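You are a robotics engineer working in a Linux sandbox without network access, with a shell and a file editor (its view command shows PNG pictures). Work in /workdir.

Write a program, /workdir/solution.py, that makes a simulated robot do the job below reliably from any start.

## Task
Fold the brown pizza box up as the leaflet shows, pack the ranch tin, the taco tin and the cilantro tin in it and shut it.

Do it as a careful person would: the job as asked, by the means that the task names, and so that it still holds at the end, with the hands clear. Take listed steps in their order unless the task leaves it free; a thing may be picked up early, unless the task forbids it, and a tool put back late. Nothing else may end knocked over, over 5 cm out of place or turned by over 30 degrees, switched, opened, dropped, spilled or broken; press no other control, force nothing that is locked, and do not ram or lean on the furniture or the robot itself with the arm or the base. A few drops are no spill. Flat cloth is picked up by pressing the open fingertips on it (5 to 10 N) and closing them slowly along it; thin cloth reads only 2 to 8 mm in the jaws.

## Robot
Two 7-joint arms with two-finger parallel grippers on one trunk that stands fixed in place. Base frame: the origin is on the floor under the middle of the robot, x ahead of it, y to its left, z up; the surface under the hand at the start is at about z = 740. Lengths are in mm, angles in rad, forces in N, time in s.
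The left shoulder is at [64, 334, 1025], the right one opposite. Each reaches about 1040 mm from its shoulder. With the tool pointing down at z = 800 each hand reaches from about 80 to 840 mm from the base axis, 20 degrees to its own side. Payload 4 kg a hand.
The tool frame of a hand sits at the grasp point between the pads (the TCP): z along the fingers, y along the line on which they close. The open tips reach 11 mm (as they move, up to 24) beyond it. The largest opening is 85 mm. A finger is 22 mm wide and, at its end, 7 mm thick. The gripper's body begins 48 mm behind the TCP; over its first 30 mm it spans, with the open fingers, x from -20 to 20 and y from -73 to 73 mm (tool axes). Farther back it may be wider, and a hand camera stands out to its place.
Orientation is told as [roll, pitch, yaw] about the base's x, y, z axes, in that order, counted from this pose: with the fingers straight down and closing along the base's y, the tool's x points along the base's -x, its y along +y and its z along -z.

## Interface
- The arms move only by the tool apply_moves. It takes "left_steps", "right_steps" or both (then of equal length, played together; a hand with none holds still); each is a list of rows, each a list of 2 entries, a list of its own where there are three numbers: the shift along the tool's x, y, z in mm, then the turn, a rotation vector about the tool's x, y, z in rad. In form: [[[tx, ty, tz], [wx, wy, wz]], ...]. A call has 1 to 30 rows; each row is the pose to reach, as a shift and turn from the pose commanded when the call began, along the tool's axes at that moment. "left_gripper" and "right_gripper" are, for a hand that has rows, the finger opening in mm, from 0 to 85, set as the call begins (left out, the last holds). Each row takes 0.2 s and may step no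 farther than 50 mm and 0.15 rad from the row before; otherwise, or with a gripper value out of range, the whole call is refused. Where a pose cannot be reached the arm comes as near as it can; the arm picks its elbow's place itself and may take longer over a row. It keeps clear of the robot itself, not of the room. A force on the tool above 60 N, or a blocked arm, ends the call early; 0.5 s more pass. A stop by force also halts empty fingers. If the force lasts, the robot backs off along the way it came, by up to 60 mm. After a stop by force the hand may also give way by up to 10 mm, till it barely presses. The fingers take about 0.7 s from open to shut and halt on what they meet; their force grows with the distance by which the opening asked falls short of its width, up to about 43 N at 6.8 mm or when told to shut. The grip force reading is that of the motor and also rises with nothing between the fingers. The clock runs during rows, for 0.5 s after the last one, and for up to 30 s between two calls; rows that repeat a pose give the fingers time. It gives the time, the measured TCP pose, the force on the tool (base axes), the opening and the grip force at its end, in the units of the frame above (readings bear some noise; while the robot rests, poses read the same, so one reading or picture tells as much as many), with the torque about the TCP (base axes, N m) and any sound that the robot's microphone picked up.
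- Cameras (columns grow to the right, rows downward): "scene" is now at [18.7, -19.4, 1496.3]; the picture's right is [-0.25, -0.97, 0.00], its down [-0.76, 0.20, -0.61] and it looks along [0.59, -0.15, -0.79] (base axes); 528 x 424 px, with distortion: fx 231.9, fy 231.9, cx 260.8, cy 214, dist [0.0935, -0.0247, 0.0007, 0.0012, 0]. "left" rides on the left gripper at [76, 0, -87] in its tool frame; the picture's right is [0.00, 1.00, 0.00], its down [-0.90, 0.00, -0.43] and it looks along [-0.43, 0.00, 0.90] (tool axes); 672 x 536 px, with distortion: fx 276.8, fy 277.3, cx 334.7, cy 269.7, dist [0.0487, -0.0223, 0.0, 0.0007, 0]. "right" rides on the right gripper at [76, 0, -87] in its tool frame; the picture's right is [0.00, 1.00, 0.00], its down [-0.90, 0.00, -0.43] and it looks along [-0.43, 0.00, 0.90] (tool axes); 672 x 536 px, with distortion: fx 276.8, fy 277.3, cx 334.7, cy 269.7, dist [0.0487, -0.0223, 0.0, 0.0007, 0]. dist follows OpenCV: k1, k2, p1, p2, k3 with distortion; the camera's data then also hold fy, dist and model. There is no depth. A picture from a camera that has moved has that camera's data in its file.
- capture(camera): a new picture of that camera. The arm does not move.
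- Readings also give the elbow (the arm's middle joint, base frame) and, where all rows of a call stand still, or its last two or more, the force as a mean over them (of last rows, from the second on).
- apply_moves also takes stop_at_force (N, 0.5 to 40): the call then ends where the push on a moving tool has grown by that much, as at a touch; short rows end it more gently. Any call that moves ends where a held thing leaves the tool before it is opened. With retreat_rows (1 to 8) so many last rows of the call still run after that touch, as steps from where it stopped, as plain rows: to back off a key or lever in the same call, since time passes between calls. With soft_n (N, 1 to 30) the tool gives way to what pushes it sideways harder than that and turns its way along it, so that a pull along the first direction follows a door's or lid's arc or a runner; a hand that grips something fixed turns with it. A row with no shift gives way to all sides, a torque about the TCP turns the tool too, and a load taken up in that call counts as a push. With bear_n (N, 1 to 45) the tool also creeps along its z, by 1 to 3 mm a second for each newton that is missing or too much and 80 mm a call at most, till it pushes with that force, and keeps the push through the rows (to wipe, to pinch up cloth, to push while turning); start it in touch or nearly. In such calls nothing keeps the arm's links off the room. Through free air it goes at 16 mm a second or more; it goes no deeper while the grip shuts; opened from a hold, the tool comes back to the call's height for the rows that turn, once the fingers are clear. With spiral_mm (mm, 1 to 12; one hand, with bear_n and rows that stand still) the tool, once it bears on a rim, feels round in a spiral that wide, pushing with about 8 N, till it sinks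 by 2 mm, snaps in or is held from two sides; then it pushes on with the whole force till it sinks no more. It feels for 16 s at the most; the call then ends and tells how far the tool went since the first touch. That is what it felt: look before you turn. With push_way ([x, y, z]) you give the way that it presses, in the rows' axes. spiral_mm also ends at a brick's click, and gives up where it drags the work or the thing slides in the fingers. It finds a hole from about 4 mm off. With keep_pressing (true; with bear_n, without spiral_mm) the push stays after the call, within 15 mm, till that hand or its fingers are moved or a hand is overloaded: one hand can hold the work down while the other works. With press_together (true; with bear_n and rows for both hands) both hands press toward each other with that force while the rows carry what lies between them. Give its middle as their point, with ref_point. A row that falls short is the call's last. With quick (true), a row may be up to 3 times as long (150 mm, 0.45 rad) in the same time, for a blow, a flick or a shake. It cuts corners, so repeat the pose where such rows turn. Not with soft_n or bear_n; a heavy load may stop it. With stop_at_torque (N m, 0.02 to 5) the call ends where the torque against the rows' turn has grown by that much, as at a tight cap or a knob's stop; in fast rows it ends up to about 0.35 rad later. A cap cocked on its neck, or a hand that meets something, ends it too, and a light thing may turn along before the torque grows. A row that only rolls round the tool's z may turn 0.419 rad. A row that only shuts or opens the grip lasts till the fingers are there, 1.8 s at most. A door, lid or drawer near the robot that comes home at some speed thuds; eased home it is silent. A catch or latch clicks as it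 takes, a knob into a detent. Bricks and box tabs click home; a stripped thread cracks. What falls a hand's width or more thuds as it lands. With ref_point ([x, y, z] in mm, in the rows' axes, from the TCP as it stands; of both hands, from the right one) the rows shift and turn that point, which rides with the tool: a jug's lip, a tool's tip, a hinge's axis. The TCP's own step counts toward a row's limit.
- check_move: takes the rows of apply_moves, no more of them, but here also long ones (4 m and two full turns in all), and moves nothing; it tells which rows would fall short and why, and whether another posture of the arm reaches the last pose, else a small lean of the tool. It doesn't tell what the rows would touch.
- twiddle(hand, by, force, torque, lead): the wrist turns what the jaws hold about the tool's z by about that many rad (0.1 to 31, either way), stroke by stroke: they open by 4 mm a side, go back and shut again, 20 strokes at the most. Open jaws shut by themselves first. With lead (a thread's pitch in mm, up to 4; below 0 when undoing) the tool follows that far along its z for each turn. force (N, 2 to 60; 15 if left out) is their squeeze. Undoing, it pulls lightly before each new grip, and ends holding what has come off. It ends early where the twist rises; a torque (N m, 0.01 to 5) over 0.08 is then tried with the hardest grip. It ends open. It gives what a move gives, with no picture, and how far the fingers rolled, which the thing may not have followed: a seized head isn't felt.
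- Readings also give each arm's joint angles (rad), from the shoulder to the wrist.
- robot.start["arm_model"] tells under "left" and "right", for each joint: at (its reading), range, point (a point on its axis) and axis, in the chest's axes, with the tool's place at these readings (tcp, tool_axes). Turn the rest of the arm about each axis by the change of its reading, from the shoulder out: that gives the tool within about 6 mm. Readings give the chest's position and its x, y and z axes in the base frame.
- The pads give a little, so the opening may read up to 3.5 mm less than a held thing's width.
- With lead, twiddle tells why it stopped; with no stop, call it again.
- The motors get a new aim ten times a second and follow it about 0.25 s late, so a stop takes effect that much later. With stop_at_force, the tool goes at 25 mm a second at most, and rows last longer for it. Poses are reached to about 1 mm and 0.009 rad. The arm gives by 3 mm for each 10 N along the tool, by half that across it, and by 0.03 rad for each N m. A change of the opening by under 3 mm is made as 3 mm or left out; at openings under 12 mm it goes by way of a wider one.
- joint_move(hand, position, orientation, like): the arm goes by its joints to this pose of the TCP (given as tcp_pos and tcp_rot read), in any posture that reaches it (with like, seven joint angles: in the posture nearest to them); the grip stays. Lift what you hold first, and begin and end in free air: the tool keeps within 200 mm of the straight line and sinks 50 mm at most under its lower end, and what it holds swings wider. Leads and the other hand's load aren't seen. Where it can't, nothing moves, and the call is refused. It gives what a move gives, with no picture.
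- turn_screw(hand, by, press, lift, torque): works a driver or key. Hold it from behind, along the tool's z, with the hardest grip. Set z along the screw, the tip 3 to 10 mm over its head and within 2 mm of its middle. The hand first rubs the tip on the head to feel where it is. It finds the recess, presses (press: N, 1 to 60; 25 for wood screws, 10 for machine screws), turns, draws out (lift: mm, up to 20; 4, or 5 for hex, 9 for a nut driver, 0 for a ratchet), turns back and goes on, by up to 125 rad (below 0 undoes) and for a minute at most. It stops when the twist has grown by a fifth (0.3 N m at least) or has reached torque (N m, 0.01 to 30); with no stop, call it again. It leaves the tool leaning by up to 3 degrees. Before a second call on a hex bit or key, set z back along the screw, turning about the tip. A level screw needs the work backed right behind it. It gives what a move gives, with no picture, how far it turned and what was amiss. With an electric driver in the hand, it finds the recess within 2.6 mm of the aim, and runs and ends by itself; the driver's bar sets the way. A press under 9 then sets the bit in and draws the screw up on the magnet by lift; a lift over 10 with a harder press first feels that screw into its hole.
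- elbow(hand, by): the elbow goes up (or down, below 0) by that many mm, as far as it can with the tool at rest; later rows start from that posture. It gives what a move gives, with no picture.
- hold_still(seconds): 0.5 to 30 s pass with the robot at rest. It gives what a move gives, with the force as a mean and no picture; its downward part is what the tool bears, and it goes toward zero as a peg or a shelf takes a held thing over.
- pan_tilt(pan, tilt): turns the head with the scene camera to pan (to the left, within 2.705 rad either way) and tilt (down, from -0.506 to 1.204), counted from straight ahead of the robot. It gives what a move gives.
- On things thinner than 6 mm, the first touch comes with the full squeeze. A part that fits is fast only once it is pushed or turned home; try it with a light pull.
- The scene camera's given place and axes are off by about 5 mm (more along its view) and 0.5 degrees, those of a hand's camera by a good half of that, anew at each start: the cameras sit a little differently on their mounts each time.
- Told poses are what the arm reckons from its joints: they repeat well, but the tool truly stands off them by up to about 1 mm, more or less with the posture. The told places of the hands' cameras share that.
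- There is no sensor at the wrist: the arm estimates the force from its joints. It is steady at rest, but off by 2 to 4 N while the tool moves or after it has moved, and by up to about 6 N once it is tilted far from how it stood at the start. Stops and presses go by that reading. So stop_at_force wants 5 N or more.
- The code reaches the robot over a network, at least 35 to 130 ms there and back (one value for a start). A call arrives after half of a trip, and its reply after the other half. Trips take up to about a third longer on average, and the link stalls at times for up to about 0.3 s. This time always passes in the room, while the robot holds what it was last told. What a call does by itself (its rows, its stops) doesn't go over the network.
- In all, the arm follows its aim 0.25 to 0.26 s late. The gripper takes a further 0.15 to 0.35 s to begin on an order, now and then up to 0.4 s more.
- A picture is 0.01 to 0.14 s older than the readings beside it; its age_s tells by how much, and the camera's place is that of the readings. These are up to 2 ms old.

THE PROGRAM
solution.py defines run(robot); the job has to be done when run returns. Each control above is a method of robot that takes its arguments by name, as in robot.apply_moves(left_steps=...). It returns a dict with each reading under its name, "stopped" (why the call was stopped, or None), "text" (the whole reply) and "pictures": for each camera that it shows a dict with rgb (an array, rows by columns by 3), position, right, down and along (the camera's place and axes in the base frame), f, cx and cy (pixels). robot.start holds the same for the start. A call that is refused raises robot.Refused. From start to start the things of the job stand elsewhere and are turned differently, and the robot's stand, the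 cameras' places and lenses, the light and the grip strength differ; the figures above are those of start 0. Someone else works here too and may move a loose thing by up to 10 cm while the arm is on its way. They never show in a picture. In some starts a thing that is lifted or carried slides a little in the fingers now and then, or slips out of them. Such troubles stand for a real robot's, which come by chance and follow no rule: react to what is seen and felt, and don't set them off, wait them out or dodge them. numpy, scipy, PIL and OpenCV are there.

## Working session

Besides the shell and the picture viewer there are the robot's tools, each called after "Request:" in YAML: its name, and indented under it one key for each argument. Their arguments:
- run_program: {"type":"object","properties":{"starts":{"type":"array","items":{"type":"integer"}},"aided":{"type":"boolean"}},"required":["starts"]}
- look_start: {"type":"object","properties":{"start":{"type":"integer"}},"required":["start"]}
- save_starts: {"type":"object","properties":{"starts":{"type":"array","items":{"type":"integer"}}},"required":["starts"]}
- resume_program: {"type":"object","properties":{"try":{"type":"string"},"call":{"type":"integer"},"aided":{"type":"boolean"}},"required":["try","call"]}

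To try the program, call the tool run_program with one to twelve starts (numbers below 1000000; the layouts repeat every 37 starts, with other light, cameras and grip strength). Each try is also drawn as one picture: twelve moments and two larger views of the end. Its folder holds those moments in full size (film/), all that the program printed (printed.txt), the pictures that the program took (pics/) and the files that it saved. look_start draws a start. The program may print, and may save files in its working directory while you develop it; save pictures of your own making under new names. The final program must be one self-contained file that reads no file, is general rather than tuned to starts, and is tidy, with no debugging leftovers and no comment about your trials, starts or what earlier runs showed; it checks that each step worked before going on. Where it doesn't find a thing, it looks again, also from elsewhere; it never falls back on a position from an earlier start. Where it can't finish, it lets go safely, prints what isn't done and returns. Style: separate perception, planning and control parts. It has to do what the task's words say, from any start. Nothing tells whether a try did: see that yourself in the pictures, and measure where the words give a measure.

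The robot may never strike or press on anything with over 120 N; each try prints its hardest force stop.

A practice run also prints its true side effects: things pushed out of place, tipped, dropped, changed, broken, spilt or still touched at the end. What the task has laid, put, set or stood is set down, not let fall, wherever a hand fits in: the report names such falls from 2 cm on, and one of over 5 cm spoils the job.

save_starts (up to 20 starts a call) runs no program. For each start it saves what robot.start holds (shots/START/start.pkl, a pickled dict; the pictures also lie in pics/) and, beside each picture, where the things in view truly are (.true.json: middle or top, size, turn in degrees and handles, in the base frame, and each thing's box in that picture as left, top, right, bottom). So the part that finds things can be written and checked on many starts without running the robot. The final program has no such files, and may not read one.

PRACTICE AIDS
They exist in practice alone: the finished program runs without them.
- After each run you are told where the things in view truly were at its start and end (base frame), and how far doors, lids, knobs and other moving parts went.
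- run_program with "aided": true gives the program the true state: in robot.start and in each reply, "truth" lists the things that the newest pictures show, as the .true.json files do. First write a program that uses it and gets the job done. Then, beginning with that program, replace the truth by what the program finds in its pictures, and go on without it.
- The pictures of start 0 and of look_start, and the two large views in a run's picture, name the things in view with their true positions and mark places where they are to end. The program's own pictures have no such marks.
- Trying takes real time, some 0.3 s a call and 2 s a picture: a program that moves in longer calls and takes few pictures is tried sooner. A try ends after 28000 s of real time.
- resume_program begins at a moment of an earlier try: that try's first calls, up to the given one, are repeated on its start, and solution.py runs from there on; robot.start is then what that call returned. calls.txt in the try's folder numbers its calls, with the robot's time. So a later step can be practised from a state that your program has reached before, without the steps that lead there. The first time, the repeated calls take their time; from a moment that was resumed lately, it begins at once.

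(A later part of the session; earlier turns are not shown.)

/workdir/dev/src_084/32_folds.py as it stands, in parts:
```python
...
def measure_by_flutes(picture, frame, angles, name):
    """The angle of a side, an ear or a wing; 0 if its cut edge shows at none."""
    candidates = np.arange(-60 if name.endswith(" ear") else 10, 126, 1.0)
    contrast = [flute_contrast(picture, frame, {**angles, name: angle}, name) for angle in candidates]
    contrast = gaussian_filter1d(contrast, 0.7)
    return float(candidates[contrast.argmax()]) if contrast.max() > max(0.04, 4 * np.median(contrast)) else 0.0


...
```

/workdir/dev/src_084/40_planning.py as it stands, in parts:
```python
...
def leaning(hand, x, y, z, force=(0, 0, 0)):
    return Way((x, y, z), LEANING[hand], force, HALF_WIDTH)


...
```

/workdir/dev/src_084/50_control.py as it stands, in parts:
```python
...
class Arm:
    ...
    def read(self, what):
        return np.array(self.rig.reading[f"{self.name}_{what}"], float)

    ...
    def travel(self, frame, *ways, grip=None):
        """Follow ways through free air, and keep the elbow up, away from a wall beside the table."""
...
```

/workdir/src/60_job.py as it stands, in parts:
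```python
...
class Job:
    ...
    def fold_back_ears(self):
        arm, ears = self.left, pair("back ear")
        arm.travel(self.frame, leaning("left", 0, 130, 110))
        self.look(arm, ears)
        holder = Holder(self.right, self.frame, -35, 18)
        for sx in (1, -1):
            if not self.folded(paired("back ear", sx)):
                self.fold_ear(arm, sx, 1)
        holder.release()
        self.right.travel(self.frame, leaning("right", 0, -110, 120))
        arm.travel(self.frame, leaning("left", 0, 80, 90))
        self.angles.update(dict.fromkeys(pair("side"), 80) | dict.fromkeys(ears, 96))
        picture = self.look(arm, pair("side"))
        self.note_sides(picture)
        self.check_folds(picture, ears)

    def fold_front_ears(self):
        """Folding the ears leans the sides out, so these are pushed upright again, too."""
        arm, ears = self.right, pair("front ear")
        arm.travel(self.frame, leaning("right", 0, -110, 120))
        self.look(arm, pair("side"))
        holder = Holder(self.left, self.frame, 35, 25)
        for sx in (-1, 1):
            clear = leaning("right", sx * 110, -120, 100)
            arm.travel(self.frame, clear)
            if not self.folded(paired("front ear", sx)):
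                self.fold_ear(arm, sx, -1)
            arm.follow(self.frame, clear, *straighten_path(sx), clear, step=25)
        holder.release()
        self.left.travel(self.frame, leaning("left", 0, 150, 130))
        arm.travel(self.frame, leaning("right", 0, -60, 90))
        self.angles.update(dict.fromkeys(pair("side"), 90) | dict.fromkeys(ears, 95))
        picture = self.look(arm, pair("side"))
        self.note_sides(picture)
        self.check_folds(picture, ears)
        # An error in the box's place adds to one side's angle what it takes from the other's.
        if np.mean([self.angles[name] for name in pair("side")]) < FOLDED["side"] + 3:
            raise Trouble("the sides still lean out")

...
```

```bash
cd /workdir && python3 - <<'E'
p='src/32_folds.py'; s=open(p).read()
old='''    return float(candidates[contrast.argmax()]) if contrast.max() > max(0.04, 4 * np.median(contrast)) else 0.0
'''
new='''    stands_out = contrast.max() > np.clip(4 * np.median(contrast), 0.04, 0.11)
    return float(candidates[contrast.argmax()]) if stands_out else 0.0
'''
assert old in s; open(p,'w').write(s.replace(old,new))
p='src/60_job.py'; s=open(p).read()
old='''        arm.travel(self.frame, leaning("left", 0, 80, 90))
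'''
new='''        arm.travel(self.frame, leaning("left", 0, 80 - 8 * self.attempt, 90))
'''
assert old in s; s=s.replace(old,new)
old='''        arm.travel(self.frame, leaning("right", 0, -60, 90))
'''
new='''        arm.travel(self.frame, leaning("right", 0, -60 + 8 * self.attempt, 90))
'''
assert old in s; s=s.replace(old,new)
open(p,'w').write(s)
E
cat src/34_table.py src/40_planning.py
```

```text
def find_table_edge(pictures, blank):
    """The x of the table's front edge, or None: a long step in colour that two views agree on."""
    xs, ys = np.arange(blank.x - 420, blank.x - 50, 2.0), np.arange(blank.y - 350, blank.y + 420, 4.0)
    x, y = np.meshgrid(xs, ys, indexing="ij")
    on = blank.local(np.dstack([x, y, 0 * x]))
    bare = (np.abs(on[..., 0]) > 150) | (on[..., 1] < -205) | (on[..., 1] > 350)
    votes = []
    for picture in pictures:
        layers = picture.layers.copy()
        layers[..., CLEAR] = 1
        top = cv2.blur(picture.top_view(xs, ys, 0, layers), (5, 3))
        beyond, before = np.roll(top, -3, 0), np.roll(top, 3, 0)
        usable = bare & (np.minimum(beyond, before)[..., CLEAR] > 0.99) & (beyond[..., TINT] > 0.3)
        usable[:4] = usable[-4:] = False
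        change = beyond - before
        step = np.minimum(np.hypot(change[..., BRIGHT], 2 * change[..., TINT]) / 0.3, 1)
        votes.append((step * usable).sum(1) / np.maximum(usable.sum(1), 40))
    agreed = np.sort(votes, 0)[-2]
    if agreed.max() < 0.55:
        return None
    return xs[agreed > 0.9 * agreed.max()].max() - 4


def find_clear_depth(pictures, blank):
    """The x up to which the table behind the blank is seen to be bare."""
    xs, ys = np.arange(blank.x + 100, blank.x + 330, 4.0), np.arange(-130, 260, 5.0)
    bare = np.any([picture.top_view(xs, ys, 0)[..., CLEAR] > 0.9 for picture in pictures], 0)
    return xs[np.argmin(np.r_[bare[:-1].mean(1) > 0.85, False])]


# How pure a tin's colour is, from log red, green and blue: near 1 on the tin, 0 on all else.
TIN_COLOURS = {
    "ranch": lambda r, g, b: np.minimum((b - r) / 0.8, (b - g) / 0.25),
    "taco": lambda r, g, b: np.minimum((r - g - 0.22) / 0.7, (r - b) / 0.9),
    "cilantro": lambda r, g, b: np.minimum((g - r) / 0.5, (g - b) / 0.45),
}
Tin = namedtuple("Tin", "foot likeness")


def centroid(polygon):
    moments = cv2.moments(polygon)
    return vec(moments["m10"], moments["m01"]) / max(moments["m00"], 1e-9)


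def tin_outline(picture, foot):
    """The outline in the picture of a tin that stands on this point."""
    around = np.linspace(0, 2 * np.pi, 36, endpoint=False)
    ring = foot + TIN_RADIUS * np.c_[np.cos(around), np.sin(around), 0 * around]
    return cv2.convexHull(np.stack(picture.project(np.vstack([ring, ring + TIN_HEIGHT * UP])), -1))


def find_tin(picture, name, height=BOARD_HEIGHT):
    """The tin of this name, taken to stand at this height above the table, or None."""
    smooth = cv2.GaussianBlur(picture.colour, (0, 0), 1)
    purity = TIN_COLOURS[name](*np.moveaxis(smooth, -1, 0)) * (smooth.max(2) > 3.2)
    tins = []
    for level in (0.5, 0.35, 0.2):
        patch = cv2.morphologyEx((purity > level).astype(np.uint8), cv2.MORPH_OPEN, np.ones((3, 3)))
        patch = cv2.morphologyEx(patch, cv2.MORPH_CLOSE, np.ones((7, 7)))
        for contour in cv2.findContours(patch, cv2.RETR_EXTERNAL, cv2.CHAIN_APPROX_SIMPLE)[0]:
            x, y, width, rows = cv2.boundingRect(contour)
            if cv2.contourArea(contour) > 60 and purity[y:y + rows, x:x + width].max() > 0.5:
                tins.append(tin_under(picture, cv2.convexHull(contour).astype(np.float32), height))
    return max((tin for tin in tins if tin and tin.likeness > 0.3), key=lambda tin: tin.likeness, default=None)


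def tin_under(picture, patch, height):
    """The tin that would show where this patch does, and how well their outlines agree."""
    place, axes = picture.camera()
    middle = centroid(patch)
    ray = np.r_[(middle - (picture.data["cx"], picture.data["cy"])) / picture.data["f"], 1] @ axes
    if unit(ray)[2] > -0.3:
        return None
    foot = place + ray * (TABLE_Z + height + TIN_HEIGHT / 2 - place[2]) / ray[2] - TIN_HEIGHT / 2 * UP
    for _ in range(3):
        shown = [centroid(tin_outline(picture, foot + d)) for d in (0 * EX, EX, EY)]
        slopes = np.c_[shown[1] - shown[0], shown[2] - shown[0]]
        foot[:2] += np.linalg.lstsq(slopes, middle - shown[0], rcond=None)[0]
    outline = tin_outline(picture, foot)
    common = cv2.intersectConvexConvex(outline, patch)[0]
    return Tin(foot, common / (cv2.contourArea(outline) + cv2.contourArea(patch) - common))


def stands_on_board(picture, foot):
    """Whether the ground about a tin is the grey board rather than wood or card."""
    around = np.linspace(0, 2 * np.pi, 48, endpoint=False)
    ring = picture.sample((foot + 42 * np.c_[np.cos(around), np.sin(around), 0 * around])[None])[0]
    lit = ring[ring[:, BRIGHT] > 3.9]
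    return len(lit) == 0 or np.mean(lit[:, TINT] < GREY_TINT) > 0.5


def find_standing_tin(picture, name, box):
    """The tin of this name, whether it stands in the box, on the board or on the table; or None."""
    tin = find_tin(picture, name)
    if tin and np.abs(box.local(tin.foot)).max() < WALL_Y:
        return find_tin(picture, name, CARD)
    return tin if tin is None or stands_on_board(picture, tin.foot) else find_tin(picture, name, 0)


def lid_is_down(picture, frame, angles):
    """A lid that is down hides the tins, and lies too low to hide the sides' edges."""
    tins = [find_tin(picture, name, CARD) for name in TIN_COLOURS]
    return (sum(tin.likeness > 0.6 for tin in tins if tin) < 2
            and all(80 < measure_fold(picture, frame, angles, name) < 100 for name in pair("side")))


# ======================================================================================
# Planning
#
# A path is a list of ways. A way tells, in some frame, where the fingertips are to be, the
# tool's axes, and the force that the work puts on them there, which the arm must allow for.
# The point meant lies "corner" mm along the tool's x from the middle of the fingertips.
# ======================================================================================

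Way = namedtuple("Way", "tip R force corner gap", defaults=((0, 0, 0), 0.0, 0.0))

HALF_WIDTH, HALF_THICKNESS = 11.0, 5.0
# Each hand leans away from the other, with its camera on the outer side.
LEANING = {"left": tool_axes(270, -15), "right": tool_axes(90, 15)}
TIN_PLACES = [(-44, -18), (0, 34), (44, -18)]
TIN_WIDTH = 2 * TIN_RADIUS
TIN_OPENING, TIN_GRIP, TIN_RELEASE = 68, 44, 61


def tip_reach(gap):
    """How far beyond the TCP the fingertips stand at this opening."""
    return np.sqrt(57.5 ** 2 - (gap / 2 - 5.6) ** 2) - 33.1


def leaning(hand, x, y, z, force=(0, 0, 0)):
    return Way((x, y, z), LEANING[hand], force, HALF_WIDTH)


def plan_work_frames(blank, edge, clear_to, tins):
    """Where to fold the tray and where to fold the lid.

    The arms work best about 500 mm from the robot, but the bottom must stay on the table, the far
    side must keep off what stands behind the blank, and the front wall off the board.
    """
    nearest = (blank.x - 130 if edge is None else edge) + 80
    x = min(max(500, nearest), max(blank.x - 20, clear_to - 180))
    y = max(-30, max((foot[1] + 315 for foot in tins), default=blank.y + 30))
    return Frame(x, y, 0), Frame(x, max(-75, y - 100), 0)


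def plan_drag(blank, goal):
    """The frames for the fingertips to follow, and where the blank should end: it lags behind them."""
    apart = blank.apart(goal)
    stroke = apart + min(0.5 * apart + 10, 40)
    return (blank.path_to(blank.toward(goal, stroke / apart), 25),
            blank.toward(goal, (0.66 * stroke - 8) / apart))


class Crease(namedtuple("Crease", "hinge inward length R half corner rise radius pushes")):
    """A panel that lies flat, with the way the closed fingers stand at its free edge.

    They push on that edge and go up by "rise" on an arc, so that friction takes it along;
    the panel then stays up far enough for them to get under it and sweep it over.
    """

    def way(self, tip, force=(0, 0, 0)):
        return Way(tip, self.R, force, self.corner)

    def edge(self, outside=0.0, height=0.0):
        return self.hinge - self.inward * (self.length + self.half + outside) + height * UP

    def moved(self, shift):
        return self._replace(hinge=self.hinge + shift)

    def approach(self):
        return [self.way(self.edge(7, 75)), self.way(self.edge(7, 15)), self.way(self.edge(7, 3)),
                self.way(self.edge(7), 3 * UP), self.way(self.edge(1), 3 * UP - 2 * self.inward),
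                self.way(self.edge(), 3 * UP - 6 * self.inward)]

    def arc(self, height):
        return height * UP + self.inward * (self.radius - np.sqrt(self.radius ** 2 - max(0, height - 3) ** 2))

    def let_go(self):
        return [self.way(self.edge(10, 0.6 * self.rise)), self.way(self.edge(11, 10))]

    def sweep(self, angle, push):
        """The fingers behind the panel at this angle, pushing it on."""
        sin, cos = np.sin(angle * DEG), np.cos(angle * DEG)
        along, normal = UP * sin - self.inward * cos, self.inward * sin + UP * cos
        on_hinge = self.hinge + (UP - normal) * CARD / 2 - self.inward * self.half
        if angle > 90:
            return self.way(on_hinge + along * (self.length - np.interp(angle, [90, 135, 175], [14, 11, 8])),
                            -push * normal)
        tip = on_hinge + along * self.length - 14 * UP
        tip[2] = max(tip[2], CARD / 2)
        return self.way(tip, -push * (self.inward * (1 + cos) + 0.3 * cos * UP))

    def sweep_over(self, end):
        angles = [a for a in (23, 29, 36, 44, 53, 64, 77, 90, 102, 114, 126, 138, 150, 162) if a < end - 4]
        entry = [self.sweep(14, -2), self.sweep(16, 0), self.sweep(17, 2.5), self.sweep(18, 5)]
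        return entry + [self.sweep(a, 5) for a in angles + [end]]

    def sweep_back(self, end):
        ways = [self.sweep(a, 0) for a in (155, 135, 115, 98, 80, 64) if a < end - 5]
        return ways + [self.way(ways[-1].tip + 65 * UP)]

    def angle_at(self, tip):
        """The panel's angle, from where the fingers stand on it past the upright."""
        return 177.5 - np.arctan2(tip[2] - CARD / 2, (tip - self.hinge) @ self.inward + self.half) / DEG


def side_crease(sx):
    return Crease(vec(sx * SIDE_X, -20, 0), -sx * EX, SIDE_LENGTH, LEANING["right"],
                  HALF_THICKNESS, HALF_WIDTH, 31, SIDE_LENGTH, (17, 19.5, 22))


def wing_crease(sx):
    return Crease(vec(sx * LID_X, 240, 0), -sx * EX, WING_LENGTH, LEANING["left"],
                  HALF_THICKNESS, HALF_WIDTH, 26, WING_LENGTH, (16, 18.5, 21))


FRONT_CREASE = Crease(vec(0, -WALL_Y, 0), EY, FRONT_LENGTH, tool_axes(90, 2),
                      HALF_WIDTH, 0, 47, 66, (13,))
FLAP_CREASE = Crease(vec(0, FLAP_Y, 0), -EY, FLAP_LENGTH, tool_axes(270, 2),
                     HALF_WIDTH, 0, 26, FLAP_LENGTH, (16, 18.5, 21))


def ear_paths(hand, sx, sy):
    """Round an ear from the outside until it lies along its side, and the way back."""
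    def path(*points):
        return [Way((sx * x, sy * y, z), LEANING[hand]) for x, y, z in points]

    out = 122 if sy < 0 else 117
    there = path((145, 92, 85), (145, 92, 22), (135, 108, 22), (118, out, 22), (95, out, 22), (70, 108, 22),
                 (57, 86, 22), (60, 62, 22), (72, 48, 22), *[(80, 45, 22)] * 10)
    back = path((70, 50, 22), (58, 66, 22), (56, 88, 22), (62, 108, 22), (66, 118, 22), (66, 118, 85))
    return there, back


def straighten_path(sx):
    """Push a side upright from the outside."""
    return [leaning("right", sx * x, -30, z) for x, z in
            ((135, 95), (135, 32), (110, 32), (97, 32), (97, 32), (115, 32), (125, 40), (125, 95))]


def front_sweep_path():
    """Raise the front wall with the fingers' flat side, which grips the edge and then gets deep behind it."""
    def way(tip, lean):
        return Way(tip, tool_axes(90, lean), corner=-HALF_WIDTH)

    def at_edge(angle, lean, under, push):
        edge = vec(0, -137, 2) + turn(EX, -angle) @ vec(0, -54, 0)
        return way(edge + turn(EX, lean) @ vec(0, push, -under), lean)

    def on_arc(angle, lean, radius=64):
        return way(vec(0, -WALL_Y, CARD / 2) + turn(EX, -angle) @ vec(0, -radius, 0), lean)

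    entry = ((8, 3, 7, -8), (8, 3, 7, 0), (10, 4, 7, 2), (15, 9, 7, 3), (22, 17, 8, 3), (32, 23, 12, 3),
             (42, 25, 18, 2), (53, 25, 25, 1), (64, 25, 31, -1))
    over = ((27, 25), (37, 25), (48, 22), (60, 18), (72, 14), (84, 10), (94, 5), *[(99, 0)] * 4)
    return ([at_edge(*step) for step in entry] + [on_arc(*step) for step in over]
            + [on_arc(angle, 0, 70) for angle in (88, 70, 52)] + [way((0, -165, 66), 0)])


def astride_front(inner_y, z, gap, force=(0, 0, 0), lean=0.0):
    """The open fingers at the front wall, told by the one that is, or will be, inside the box."""
    R = tool_axes(180, lean)
    return Way(vec(0, inner_y, z) - turn(EX, lean) @ EY * gap / 2, R, force, 0, gap)


def roll_stages(half_rolled):
    """Openings and paths that roll the inner wall over the ears and down into the tray.

    One finger rolls it while the other backs the front wall. The tool leans while it presses down,
    because an open finger curls up under a push along its length.
    """
    if half_rolled:
        onto = [(85, (-70, 160, 35), (-70, 74, 35), (-55, 75, 35), (-40, 82, 35), (-28, 90, 35), (-18, 93, 35)),
                (50, *[(-47, 73, 35)] * 4)]
    else:
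        onto = [(50, (-165, 66, 8), (-145, 68, 10), (-128, 76, 14), (-110, 84, 20), (-92, 87, 26), (-75, 85, 30),
                 (-59, 78, 30))]
    down = [(50, (-48, 68, 28), (-42, 57, 23), (-41, 47, 17), (-42, 38, 12)),
            (42, (-45, 33, 8), (-47, 29, 5), (-48, 27, 3), (-48, 27, 3)),
            (34, *[(-56, 20, 0)] * 4),
            (27, *[(-62, z, 0) for z in (14, 8, 5, 5)])]
    return [(gap, [astride_front(y, z, gap, lean=lean) for y, z, lean in steps]) for gap, *steps in onto + down]


def on_rim(lean, press=20.0, height=0.0):
    """The right fingertips on the top of the front wall, and a little over its inner edge."""
    return Way((0, RIM_Y - 0.8, RIM_Z + height), tool_axes(90, lean), (0, -min(5, press / 4), press))


def pinching_front(tilt=0.0, press=0.0):
    """The right fingers shut on the front wall, with the box tipped up on its front edge."""
    way, pivot, R = astride_front(-78.2, 9, 10, (0, 0, press)), vec(0, -WALL_Y - CARD / 2, 0), turn(EX, tilt)
    return way._replace(tip=pivot + R @ (way.tip - pivot), R=R @ way.R)


def lid_plane(angle, slack):
    """The lid's hinge, length axis and inner normal when it has swung up by this angle in all."""
    wall = min(angle - min(angle, slack), 90)
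    hinge = vec(0, WALL_Y, CARD / 2) + turn(EX, wall) @ EY * WALL_HEIGHT
    return hinge, turn(EX, angle) @ EY, turn(EX, angle) @ UP


def under_lid(angle, length, push=2.0):
    """The left fingers behind a lid of this length, lifting it: first by its edge, then by its face.

    They slide up along the edge as they go, which spares the lid's own crease.
    """
    R = tool_axes(270, -30)
    hinge, along, normal = lid_plane(angle, min(18, angle / 2))
    down, face = R[:, 2], -R[:, 0]
    if normal @ down >= 0:
        on_face = hinge + (length - np.interp(angle, [60, 90], [25, 38])) * along
        return Way(on_face - normal * (CARD / 2 - push) - HALF_WIDTH * face, R)
    edge = hinge + length * along - normal * CARD / 2
    under = min(np.interp(angle, [18, 55], [50, 25]), (edge[2] - HALF_WIDTH * face[2] - 8) / -down[2])
    return Way(edge - face * (HALF_WIDTH - push) + down * under, R)


def behind_lid(height):
    """The left fingers clear of the lid's end, and upright enough to spare what stands beside the table."""
    return Way((0, FLAP_Y + FLAP_LENGTH + 22, height), tool_axes(270, -5))


def over_lid(y):
    return Way((0, y, 215), tool_axes(270, -5))


def lay_back_path():
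    """Down with the raised lid onto the table."""
    R, hinge = tool_axes(270, -5), vec(0, WALL_Y, CARD)
    arc = [Way(hinge + turn(EX, angle) @ EY * 195, R, corner=HALF_WIDTH) for angle in (56, 46, 36, 26, 17, 9, 3)]
    return arc + [Way(hinge + 195 * EY, R, 5 * UP, HALF_WIDTH)]


def on_lid(angle, push=2.0):
    """The left fingertips on the middle of the lid's outside, shutting it."""
    R = tool_axes(270, -30)
    hinge, along, normal = lid_plane(angle, 10)
    face = -R[:, 0]
    tip = hinge + 85 * along - normal * (CARD / 2 - push) - HALF_WIDTH * face
    if angle > 150:
        tip -= normal * 2 * HALF_WIDTH * abs(normal @ face)
    return Way(tip, R)


def tin_tool(heading, tilt):
    """A tool that points along this heading and down, with the line of the fingers level."""
    return turn(UP, heading) @ turn(EY, -tilt) @ POINTING_DOWN


def about_tin(foot, R, tilt):
    """The fingers about a tin that they grip at this tilt, their lower corner just off its base."""
    height = 2.5 + HALF_WIDTH * np.sin(tilt * DEG)
    beyond = (TIN_HEIGHT / 2 - height) / np.cos(tilt * DEG)
    return Way(foot + TIN_HEIGHT / 2 * UP + beyond * R[:, 2], R, gap=TIN_WIDTH)


def over_tin(foot, grip, height):
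    """The fingers this far above their place on a tin, for a grip given as heading and tilt."""
    return about_tin(foot + height * UP, tin_tool(*grip), grip[1])


def holding_tin(tilt, x, y, height):
    """A tin that was gripped at this tilt, held with the tool more upright, to stay clear of the rim."""
    lean = max(min(tilt, 15), tilt - 12)
    return about_tin(vec(x, y, height + TIN_RADIUS * np.sin((tilt - lean) * DEG)), tin_tool(0, lean), tilt)


def plan_tin_lift(foot, box):
    """How high a tin is to be lifted from here: over the other tins, and over the rim if that is near."""
    near_box = np.abs(box.local(TABLE.world(foot))[:2]).max() < 150
    return RIM_Z + 15 - foot[2] if near_box else TIN_HEIGHT + 12


def hand_blocks(gap):
    """Blocks that enclose a hand, by their lower and upper corners in tool axes from the fingertips."""
    blocks = ((-11, 11, gap / 2 + 7, 0, 20), (-12, 12, gap / 2 + 16, 20, 45), (-20, 20, 73, 45, 100),
              (-48, 48, 48, 100, 335), (20, 100, 35, 80, 125))
    return (np.array([(x, -y, -back) for x, _, y, _, back in blocks]),
            np.array([(x, y, -front) for _, x, y, front, _ in blocks]))


def crowding(way, obstacles, margin=5.0):
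    """How far the worst of these points reaches into the room that the hand needs."""
    lower, upper = hand_blocks(TIN_OPENING)
    points = ((obstacles - way.tip) @ way.R)[:, None]
    return max(0.0, margin + np.minimum(points - lower, upper - points).min(2).max())


def tin_obstacles(foot, others, wall_y, box):
    """Points on the other tins, on the tray's rim, and on the wall that may stand beyond the tins."""
    around, along = np.linspace(0, 2 * np.pi, 24), np.linspace(-1, 1, 25)
    ring = np.c_[TIN_RADIUS * np.cos(around), TIN_RADIUS * np.sin(around), np.full(24, TIN_HEIGHT)]
    rim = [(x, y, RIM_Z) for t in along for side in (1, -1) for x, y in ((side * 90, t * 85), (t * 90, side * 79))]
    wall = [(foot[0] + 200 * t, wall_y, z) for t in along for z in range(20, 340, 20)]
    return np.vstack([*[other + ring for other in others], TABLE.local(box.world(rim)), wall])


def plan_tin_grip(foot, obstacles, shoulder):
    """The heading and tilt to take a tin with: within reach, clear of all else, and leaning off the wall."""
    def cost(grip):
        way = over_tin(foot, grip, 0)
        reach = np.linalg.norm(TABLE.world(way.tip) + 60 * UP - 335 * way.R[:, 2] - shoulder)
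        return grip[1] + abs(grip[0] + 60) / 10 + 2 * max(0, reach - 700) + 4 * crowding(way, obstacles)

    return min(((heading, tilt) for heading in range(-150, 21, 10) for tilt in range(10, 39, 4)), key=cost)


def lies_packed(place):
    """Whether a tin at this place of the box frame leaves room for the wings, the flap and the back wall."""
    return abs(place[0]) < 53 and -40 < place[1] < 47


def plan_tin_place(wanted, taken):
    """The place nearest to the wanted one that leaves room for the fingers beside the tins that are in."""
    def cost(place):
        near = [max(0, 2 * TIN_RADIUS + 12 - np.hypot(place[0] - x, max(0, abs(place[1] - y) - 6))) for x, y in taken]
        return np.hypot(*(place - vec(*wanted))) + 20 * sum(near)

    return min((vec(x, y) for x in range(-44, 45, 4) for y in range(-22, 39, 4)), key=cost)
```

```bash
cd /workdir && cat src/50_control.py; cat dev/tail.py
```

```text
# ======================================================================================
# Control
# ======================================================================================

JOINT_STIFFNESS = 1e3 * vec(880, 500, 750, 1500, 290, 290, 290)
WRIST_BACK = 310.0
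SPIN_FROM = {"left": -35.0, "right": 30.0}
MOST_ROWS, ROW_TURN = 30, 0.12


class Chain:
    """An arm's kinematics."""

    def __init__(self, start, hand):
        model = start["arm_model"][hand]
        chest, axes = np.array(start["chest position"]), np.array(start["chest axes"])
        self.at, self.axes = np.array(model["at"]), unit(np.array(model["axis"]) @ axes)
        self.points, self.tcp = chest + np.array(model["point"]) @ axes, chest + np.array(model["tcp"]) @ axes
        self.R = Rotation.from_matrix((np.array(model["tool_axes"]) @ axes).T).as_matrix()
        self.shoulder = self.points[1]

    def forward(self, q):
        """The tool's pose, and its Jacobian as shifts and turns for each joint."""
        R, t, points, axes = np.eye(3), np.zeros(3), [], []
        turns = Rotation.from_rotvec(self.axes * (q - self.at)[:, None]).as_matrix()
        for axis, point, joint in zip(self.axes, self.points, turns):
            points.append(R @ point + t)
            axes.append(R @ axis)
            R, t = R @ joint, t + R @ (point - joint @ point)
        tcp = R @ self.tcp + t
        return Pose(tcp, R @ self.R), np.cross(axes, tcp - np.array(points)).T, np.array(axes).T

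    def posture(self, pose, swivel=0.0):
        """Joint angles for a pose, with the elbow up and swivelled to the left by so many rad."""
        q, free = vec(0.4, 0.7, swivel, 1.3, 0, 1.1, 0), [0, 1, 3, 4, 5, 6]
        now, _, turns = self.forward(q)
        q[6] = Rotation.from_matrix(pose.R @ now.R.T).as_rotvec() @ turns[:, 6]
        for _ in range(40):
            now, shifts, turns = self.forward(q)
            error = np.r_[(pose.p - now.p) / 300, Rotation.from_matrix(pose.R @ now.R.T).as_rotvec()]
            if np.linalg.norm(error) < 1e-3:
                break
            J = np.vstack([shifts / 300, turns])[:, free]
            step = J.T @ np.linalg.solve(J @ J.T + 1e-3 * np.eye(6), error)
            q[free] += step * min(1, 0.4 / np.abs(step).max())
        q[6] = (q[6] + np.pi) % (2 * np.pi) - np.pi
        return q

    def compliance(self, pose):
        """The matrix that takes a force on the tool to how far it gives."""
        shifts = self.forward(self.posture(pose))[1]
        return shifts / JOINT_STIFFNESS @ shifts.T


class Rig:
    """The robot, with its latest readings."""

    def __init__(self, robot):
        self.robot, self.reading, self.clicks = robot, robot.start, 0
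        self.left, self.right = self.arms = Arm(self, "left"), Arm(self, "right")

    def call(self, control, **arguments):
        try:
            reply = getattr(self.robot, control)(**arguments)
        except self.robot.Refused as refusal:
            raise Trouble(f"{control} was refused ({refusal})")
        if control != "capture":
            self.reading = reply
            self.clicks += sum(line.count("click") for line in reply["text"].splitlines() if "heard" in line)
        return reply

    def wait(self, seconds):
        self.call("hold_still", seconds=seconds)

    def play(self, paths, grips=None, may_stop=False, **options):
        """Take the arms through lists of poses together; tell whether they got to the end."""
        while any(paths.values()):
            count = max(map(len, paths.values()))
            paths = {arm: poses + poses[-1:] * (count - len(poses)) for arm, poses in paths.items()}
            count = min(count, MOST_ROWS)
            arguments = {f"{arm.name}_gripper": gap for arm, gap in (grips or {}).items() if gap is not None}
            arguments.update({f"{arm.name}_steps": arm.rows(poses[:count]) for arm, poses in paths.items()})
            stopped, grips = self.call("apply_moves", **arguments, **options)["stopped"], None
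            if not stopped:
                for arm, poses in paths.items():
                    arm.aim, paths[arm] = poses[count - 1], poses[count:]
                continue
            row = re.search(r"row (\d+)", stopped)
            done = int(row[1]) - 1 if row else count - 1
            paths = {arm: paths[arm][done:] if arm in paths else [arm.aim] for arm in self.arms}
            for arm in self.arms:
                arm.aim = arm.unloaded()
            if may_stop:
                return False
            # Card that snaps away between the fingers counts as a lost load; that does no harm.
            if "left the tool" not in stopped:
                raise Trouble(f"the arm was stopped ({stopped})")
            paths = {arm: arm.through(poses, 30) for arm, poses in paths.items()}
        return True


class Arm:
    """One arm. Its aim and opening are what was last commanded; rows are counted from the aim."""

    def __init__(self, rig, name):
        self.rig, self.name = rig, name
        self.chain = Chain(rig.reading, name)
        self.aim, self.opening = self.pose, self.gap
        self.mount = self.cast = None

    def read(self, what):
        return np.array(self.rig.reading[f"{self.name}_{what}"], float)

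    @property
    def pose(self):
        return Pose(self.read("tcp_pos"), Rotation.from_euler("xyz", self.read("tcp_rot")).as_matrix() @ POINTING_DOWN)

    @property
    def gap(self):
        return float(self.read("finger_gap"))

    def force(self, frame):
        return self.read("ft_force") @ frame.R

    def tip(self, frame, corner=0.0):
        p, R = self.pose
        return frame.local(p + R @ vec(corner, 0, tip_reach(self.gap)))

    def unloaded(self):
        """Where the tool would stand without the force that is on it."""
        pose = self.pose
        return Pose(pose.p - self.chain.compliance(pose) @ self.read("ft_force"), pose.R)

    def look(self):
        return Picture(self.rig.call("capture", camera=self.name)["pictures"][self.name], self.mount, self.cast)

    def pose_for(self, frame, way):
        R = frame.R @ way.R
        pose = Pose(frame.world(way.tip) - R @ vec(way.corner, 0, tip_reach(way.gap)), R)
        if np.any(way.force):
            pose = Pose(pose.p - self.chain.compliance(pose) @ frame.R @ way.force, R)
        return pose

    def rows(self, poses):
        p, R = self.aim
        return [[(R.T @ (pose.p - p)).tolist(), Rotation.from_matrix(R.T @ pose.R).as_rotvec().tolist()]
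                for pose in poses]

    def tilt_and_spin(self, R):
        """A tool's turn as a tilt, and a spin within the range that the wrist can roll."""
        axis = np.cross(-UP, R[:, 2])
        tilt = unit(axis) * np.arctan2(np.linalg.norm(axis), -R[2, 2])
        level = Rotation.from_rotvec(-tilt).as_matrix() @ R @ POINTING_DOWN
        lowest = SPIN_FROM[self.name]
        return np.r_[tilt, ((np.arctan2(level[1, 0], level[0, 0]) / DEG - lowest) % 360 + lowest) * DEG]

    def through(self, poses, step):
        """The poses with others put between them, so that no row is too long."""
        rows, last = [], self.aim
        for pose in poses:
            a, b = self.tilt_and_spin(last.R), self.tilt_and_spin(pose.R)
            angle = np.linalg.norm(b[:3] - a[:3]) + abs(b[3] - a[3])
            count = max(1, int(np.ceil(max(np.linalg.norm(pose.p - last.p) / step, angle / ROW_TURN) - 1e-6)))
            for share in np.arange(1, count + 1) / count:
                c = a + (b - a) * share
                rows.append(Pose(last.p + (pose.p - last.p) * share,
                                 Rotation.from_rotvec(c[:3]).as_matrix() @ tool_axes(c[3] / DEG)))
            last = pose
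        return rows

    def move(self, *poses, grip=None, step=40, **options):
        self.opening = self.opening if grip is None else grip
        return self.rig.play({self: self.through(poses, step)}, {self: grip}, **options)

    def follow(self, frame, *ways, **options):
        return self.move(*[self.pose_for(frame, way) for way in ways], **options)

    def travel(self, frame, *ways, grip=None):
        """Follow ways through free air, and keep the elbow up, away from a wall beside the table."""
        self.follow(frame, *ways, grip=grip, step=45)
        goal = self.aim
        if np.linalg.norm(self.pose.p - goal.p) > 2.5:
            self.aim = self.pose
            self.move(goal)
        if np.linalg.norm(self.pose.p - goal.p) > 12:
            self.aim = self.pose
            raise Trouble(f"the {self.name} arm fell short of its pose")
        if abs(self.elbow_offset()) > 55:
            self.rig.call("elbow", hand=self.name, by=80)

    def elbow_offset(self):
        """How far the elbow is to the left of the upright plane through the shoulder and the wrist."""
        p, R = self.pose
        leftward = unit(np.cross(UP, p - WRIST_BACK * R[:, 2] - self.chain.shoulder))
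        return (self.read("elbow") - self.chain.shoulder) @ leftward

    def swing(self, frame, way, swivel=0.0):
        """Go to a way by the joints: unlike a long spin by rows, that does not swing the elbow out."""
        pose = self.pose_for(frame, way)
        stopped = self.rig.call("joint_move", hand=self.name, position=pose.p.tolist(),
                                orientation=Rotation.from_matrix(pose.R @ POINTING_DOWN).as_euler("xyz").tolist(),
                                like=self.chain.posture(pose, swivel).tolist())["stopped"]
        self.aim = self.pose if stopped else pose
        if stopped:
            raise Trouble(f"the arm was stopped ({stopped})")

    def grip(self, gap, rows=4):
        self.move(*[self.aim] * rows, grip=gap)

    def rise(self, height):
        """Go straight up till the fingertips are this high above the table."""
        by = height - self.tip(TABLE)[2]
        if by > 0:
            self.move(Pose(self.pose.p + min(by, 10) * UP, self.aim.R), Pose(self.pose.p + by * UP, self.aim.R))

    def touch_down(self, frame, way, force=7):
        """Go slowly to a way, or till the hand or its load meets something."""
        self.follow(frame, way, step=4, stop_at_force=force, may_stop=True)
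        if np.linalg.norm(self.pose.p - self.pose_for(frame, way).p) > 2:
            self.aim = Pose(self.pose.p, self.aim.R)

    def push_along(self, frame, shifts, direction, force):
        """Shift the tool while it keeps pushing along a direction; the aim is not known afterwards."""
        to_tool = self.aim.R.T @ frame.R
        steps = [[(to_tool @ shift).tolist(), [0, 0, 0]] for shift in shifts]
        self.rig.call("apply_moves", **{f"{self.name}_steps": steps}, bear_n=force,
                      push_way=(to_tool @ direction).tolist())
        self.aim = Pose(self.unloaded().p, self.aim.R)


class Holder:
    """A hand that pins the card to the table with its closed fingertips."""

    MOST_GIVE = 31.0

    def __init__(self, arm, frame, y, press, above=75):
        self.arm, self.frame, self.spot = arm, frame, vec(0, y, CARD - 0.5)
        give = arm.chain.compliance(arm.pose_for(frame, self.way()))
        self.force = UP * min(press, self.MOST_GIVE / np.linalg.norm(give[:, 2]))
        arm.follow(frame, *[self.way(height) for height in (above, 15, 4, 0)],
                   *[self.way(0, share * self.force) for share in (0.33, 0.66, 1)], grip=0)
        if arm.force(frame)[2] < 0.4 * self.force[2] or abs(arm.tip(frame, HALF_WIDTH)[2] - CARD) > 6:
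            raise Trouble("the holding hand did not come down on the card")
        self.force[:2] = np.clip(-1.1 * arm.force(frame)[:2], -7, 7)
        self.brace((0, 0, 0))

    def way(self, height=0.0, force=(0, 0, 0)):
        return leaning(self.arm.name, *(self.spot + height * UP), force)

    def brace(self, force):
        """Lean against a push that the other hand is about to give."""
        self.arm.follow(self.frame, self.way(0, self.force + force))
        self.braced_at = self.arm.tip(self.frame)

    def drift(self):
        return (self.arm.tip(self.frame) - self.braced_at) * (1, 1, 0)

    def release(self, height=85):
        self.spot = self.spot + self.drift()
        self.arm.follow(self.frame, self.way(0, self.force / 2), self.way(), self.way(10), self.way(height))


def raise_edge(arm, frame, crease, holder):
    """Bend a flat panel up by friction on its edge; give the crease as the fingers found it."""
    for push in crease.pushes:
        found = crease.moved(holder.drift())
        arm.follow(frame, *found.approach(), grip=0)
        give = frame.R.T @ arm.chain.compliance(arm.aim) @ frame.R @ crease.inward * (push - 6)
        give -= crease.inward * (give @ crease.inward)
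        arm.push_along(frame, [give * k for k in (0.3, 0.6, 0.8, 0.9, 1, 1, 1)], crease.inward, push)
        foot = arm.tip(frame, crease.corner)
        inside = (foot - found.edge()) @ crease.inward
        height, held = 0.0, abs(inside) < 12
        for _ in range(3):
            if not held or height > crease.rise - 2.5:
                break
            heights = [h for h in (2, 4, 6, 8, *range(11, 50, 3)) if height + 1 < h < crease.rise - 1]
            arm.push_along(frame, [crease.arc(h) - crease.arc(height) for h in heights + [crease.rise] * 2],
                           crease.inward, push)
            height = arm.tip(frame, crease.corner)[2] - foot[2]
            held = -arm.force(frame) @ crease.inward > 3.5
        p, R = arm.pose.p, arm.aim.R
        if held:
            found = found.moved(crease.inward * np.clip(inside - 1, -5, 5))
            arm.move(Pose(p - frame.R @ (5 * crease.inward + 4 * UP), R),
                     *[arm.pose_for(frame, way) for way in found.let_go()], step=12)
            arm.aim = Pose(arm.pose.p, R)
            return found
        arm.move(Pose(p + 15 * UP, R), Pose(p + 45 * UP, R))
        arm.aim = Pose(arm.pose.p, R)
    arm.follow(frame, *found.approach()[:2])
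    return found




# ================= DEV TAIL =================
import sys, pickle, base64, builtins, json, traceback
np.set_printoptions(suppress=True,precision=1,linewidth=250)
_LOG=open('log.txt','w')
def print(*a,**k): builtins.print(*a,file=_LOG,flush=True)
KEYS=['left side','right side','left front ear','right front ear','left back ear','right back ear','front wall','wall top','inner wall','back wall','lid','left lid wing','right lid wing','lid flap']
SH=['Ns','Fs','Nfe','Ffe','Nbe','Fbe','fw','top','in','bw','lid','Nw','Fw','flap']
PIV={'left side':(-91.4,0),'right side':(91.4,0),'front wall':(0,-86.6),'back wall':(0,86.6)}
G={'n':0,'ang':{},'job':None,'tf':None,'T':{}}
def tru(r):
    t=r.get('truth') or []
    if isinstance(t,dict): t=t['things']
    return {x['name'].replace('brown pizza box','').strip():x for x in t}
def true_frame(t):
    if '' not in t: return None
    b=t['']; a=[(0,0)]; w=[b['centre'][:2]]
    for k,v in PIV.items():
        if k in t: a.append(v); w.append(t[k]['pivot'][:2])
    a=np.array(a,float); w=np.array(w,float); a0=a-a.mean(0); w0=w-w.mean(0)
    y=np.arctan2((a0[:,0]*w0[:,1]-a0[:,1]*w0[:,0]).sum(),(a0*w0).sum())/DEG if len(a)>3 else b['yaw']
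    o=w.mean(0)-turn(UP,y)[:2,:2]@a.mean(0)
    return Frame(o[0]+OFF[0],o[1]+OFF[1],y)
OFF=(0.5,0.5)
def fr(F): return f'({F.x:.1f},{F.y:.1f},{F.yaw:.1f})'
def dfr(F,T): return f'({F.x-T.x:.1f},{F.y-T.y:.1f},{F.yaw-T.yaw:.1f})' if T else '-'
_call=Rig.call
def call(self,control,**a):
    r=_call(self,control,**a); G['n']+=1
    f=sys._getframe(1); names=[]
    while f:
        if f.f_code.co_name not in ('play','move','follow','call','run','<module>','look2','step2'): names.append(f.f_code.co_name)
        if f.f_code.co_name=='step2': break
        f=f.f_back
    t=tru(r); G['T'].update(t); G['last']=t; tf=true_frame(t); G['tf']=tf or G['tf']; F=G['job'].frame or TABLE
    s=f"{G['n']:3d} {r.get('time_s',0):5.1f} {'<'.join(names[:2])} {'' if control=='apply_moves' else control}"
    if control!='capture':
        for arm in (self.left,self.right):
            if arm.name+'_steps' in a or a.get('hand')==arm.name or control=='hold_still':
                s+=f" {arm.name[0].upper()}{arm.tip(F)} F{arm.force(F).round(0).astype(int)} g{arm.gap:.0f}"+(f"/{arm.read('grasp_force'):.0f}N" if arm.opening==44 else '')
                if abs(arm.elbow_offset())>35 or control=='elbow': s+=f" eo{arm.elbow_offset():.0f}"
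                if arm.name=='right' and arm.read('elbow')[1]<-350: s+=f" ELB{arm.read('elbow')[1]:.0f}"
                if control!='apply_moves' and control!='hold_still': s+=f" q{arm.read('joint angles')}"
    for k,sh in zip(KEYS,SH):
        if k in t and abs(t[k]['now']-G['ang'].get(k,0))>1.4: G['ang'][k]=t[k]['now']; s+=f" {sh}={t[k]['now']:.0f}"
    for k in ('ranch tin','taco tin','cilantro tin'):
        if k in t:
            c=np.array(t[k]['centre'],float); o=G.setdefault(k,c)
            if np.abs(c-o).max()>2.5: G[k]=c; s+=f" {k[:2]}{F.local(c).round().astype(int)}"+(f"tilt{t[k]['tilt']}" if t[k]['tilt'] else '')
    if tf and (G.get('shown') is None or tf.apart(G['shown'])>3): G['shown']=tf; s+=f" box{fr(tf)}"+(f" tilt{t['']['tilt']}" if t['']['tilt'] else '')
    s+=' '+' '.join(l for l in r['text'].split('\n') if any(w in l for w in ('heard','short','reach','meet')) and 'truth' not in l and control!='elbow')[:160]
    if r.get('stopped'): s+=' STOP '+r['stopped'][:140]
    print(' '.join(s.split()).replace('[ ','['))
    return r
Rig.call=call
_fit=fit_box
def fit_box(pictures,angles,frame,wanted=lambda n:True,calibrate=False):
    f=_fit(pictures,angles,frame,wanted,calibrate)
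    print(f"    fit {fr(f.frame)} err{dfr(f.frame,G['tf'])} q{f.quality:.2f} s{f.support:.0f}"+(f" mount {f.mount[:3]} {f.mount[3:]*1000}" if calibrate else ''))
    if not calibrate:
        with open('fits.jsonl','a') as o: o.write(json.dumps(dict(n=G['n'],angles=angles,sure=[n for n in PANELS if wanted(n)],frame=[frame.x,frame.y,frame.yaw],mount=list(pictures[0].mount),cast=pictures[0].cast.tolist(),tf=G['tf'] and [G['tf'].x,G['tf'].y,G['tf'].yaw],true={k:G['T'][k]['now'] for k in KEYS if k in G['T']}))+'\n')
    return f
_mf=measure_fold
def measure_fold(picture,frame,angles,name,*a,**k):
    r=_mf(picture,frame,angles,name,*a,**k); key=name.replace('far','right').replace('near ','left ').replace('wing','lid wing').replace('flap','lid flap')
    T=G['T'].get(key,{}).get('now'); print(f"    {name}={r:.0f} true {T}"+(' MISMEASURED' if T is not None and abs(T-r)>8 else '')); return r
_ft=find_tin
def find_tin(picture,name,height=BOARD_HEIGHT):
    t=_ft(picture,name,height); T=G['T'].get(name+' tin')
    if G['n']: print(f"    tin {name} h{height}",t and f"{t.foot} like {t.likeness:.2f}",T and (T['centre'],T['tilt']))
    return t
_pw=plan_work_frames
def plan_work_frames(blank,edge,clear,tins):
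    r=_pw(blank,edge,clear,tins); print(f"    plan blank{fr(blank)} edge {edge} clear +{clear-blank.x:.0f} ->",fr(r[0]),fr(r[1])); return r
_pg=plan_tin_grip
def plan_tin_grip(foot,obs,sh):
    r=_pg(foot,obs,sh); print('    grip',r,'crowding %.1f'%crowding(about_tin(foot,tin_tool(*r),r[1]),obs)); return r
FINE=()
_play=Rig.play
def play(self,paths,grips=None,may_stop=False,**o):
    f=sys._getframe(1); names=set()
    while f: names.add(f.f_code.co_name); f=f.f_back
    if not names&set(FINE) or 'travel' in names or '__init__' in names: return _play(self,paths,grips,may_stop,**o)
    n=max(map(len,paths.values()))
    for i in range(n):
        if not _play(self,{a:p[i:i+1] for a,p in paths.items()},grips if i==0 else None,may_stop,**o): return False
    return True
Rig.play=play
_steps=Job.steps
FIRST,LAST,STATE=0,99,None
def steps(self):
    out=[]
    for i,(what,fn) in enumerate(_steps(self)):
        def step2(i=i,what=what,fn=fn):
            print(f'== {i} {what} call {G["n"]}')
            st={k:v for k,v in self.__dict__.items() if k not in ('rig','left','right','slipped')}
            enc=lambda v:('F',v.x,v.y,v.yaw) if isinstance(v,Frame) else v
            st={k:enc(v) for k,v in st.items()}; st['tins']={k:(v.foot.tolist(),v.likeness) for k,v in self.tins.items()}
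            st['arms']={a.name:(a.aim.p.tolist(),a.aim.R.tolist(),a.mount if a.mount is None else a.mount.tolist(),a.cast if a.cast is None else a.cast.tolist()) for a in (self.left,self.right)}; st['clicks']=self.rig.clicks; st['n']=G['n']; st['model']=G['model']
            json.dump(st,open(f'state_{i}_{G["n"]}.json','w'),default=lambda v:v.tolist())
            fn()
        if FIRST<=i<=LAST: out.append((what,step2))
    return out
Job.steps=steps
def run(robot):
    if STATE:
        G['model']=STATE.pop('model'); robot.start.update(G['model'])
    else: G['model']={k:robot.start[k] for k in ('arm_model','chest position','chest axes')}
    job=G['job']=Job(robot); G['T']=tru(robot.start); G['tf']=true_frame(G['T'])
    if STATE:
        for n,(p,R,m,*c) in STATE.pop('arms').items(): a=getattr(job,n); a.cast=np.array(c[0]) if c and c[0] else None; a.aim=Pose(np.array(p),np.array(R)); a.mount=m and np.array(m)
        job.rig.clicks=STATE.pop('clicks'); G['n']=STATE.pop('n')
        for k,v in STATE.items(): setattr(job,k,Frame(*v[1:]) if isinstance(v,list) and v and v[0]=='F' else v)
        job.first_seen={k:np.array(v) for k,v in job.first_seen.items()}
        job.tins={k:Tin(np.array(v[0]),v[1]) for k,v in job.tins.items()}
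    try: main(job)
    except Exception: print(traceback.format_exc())
    print('END',' '.join(f"{sh}={G['T'][k]['now']:.0f}" for k,sh in zip(KEYS,SH) if k in G['T']))
def main(job): job.run()
```

```bash
cd /workdir && ./build && awk 'length>120' solution.py | wc -l && grep -n -i "truth\|DEV\|open(" solution.py; wc -l solution.py; cp solution.py dev/final_085.py; rm -rf dev/src_085; cp -r src dev/src_085
```

```text
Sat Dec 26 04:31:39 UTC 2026
0
1781 solution.py
```

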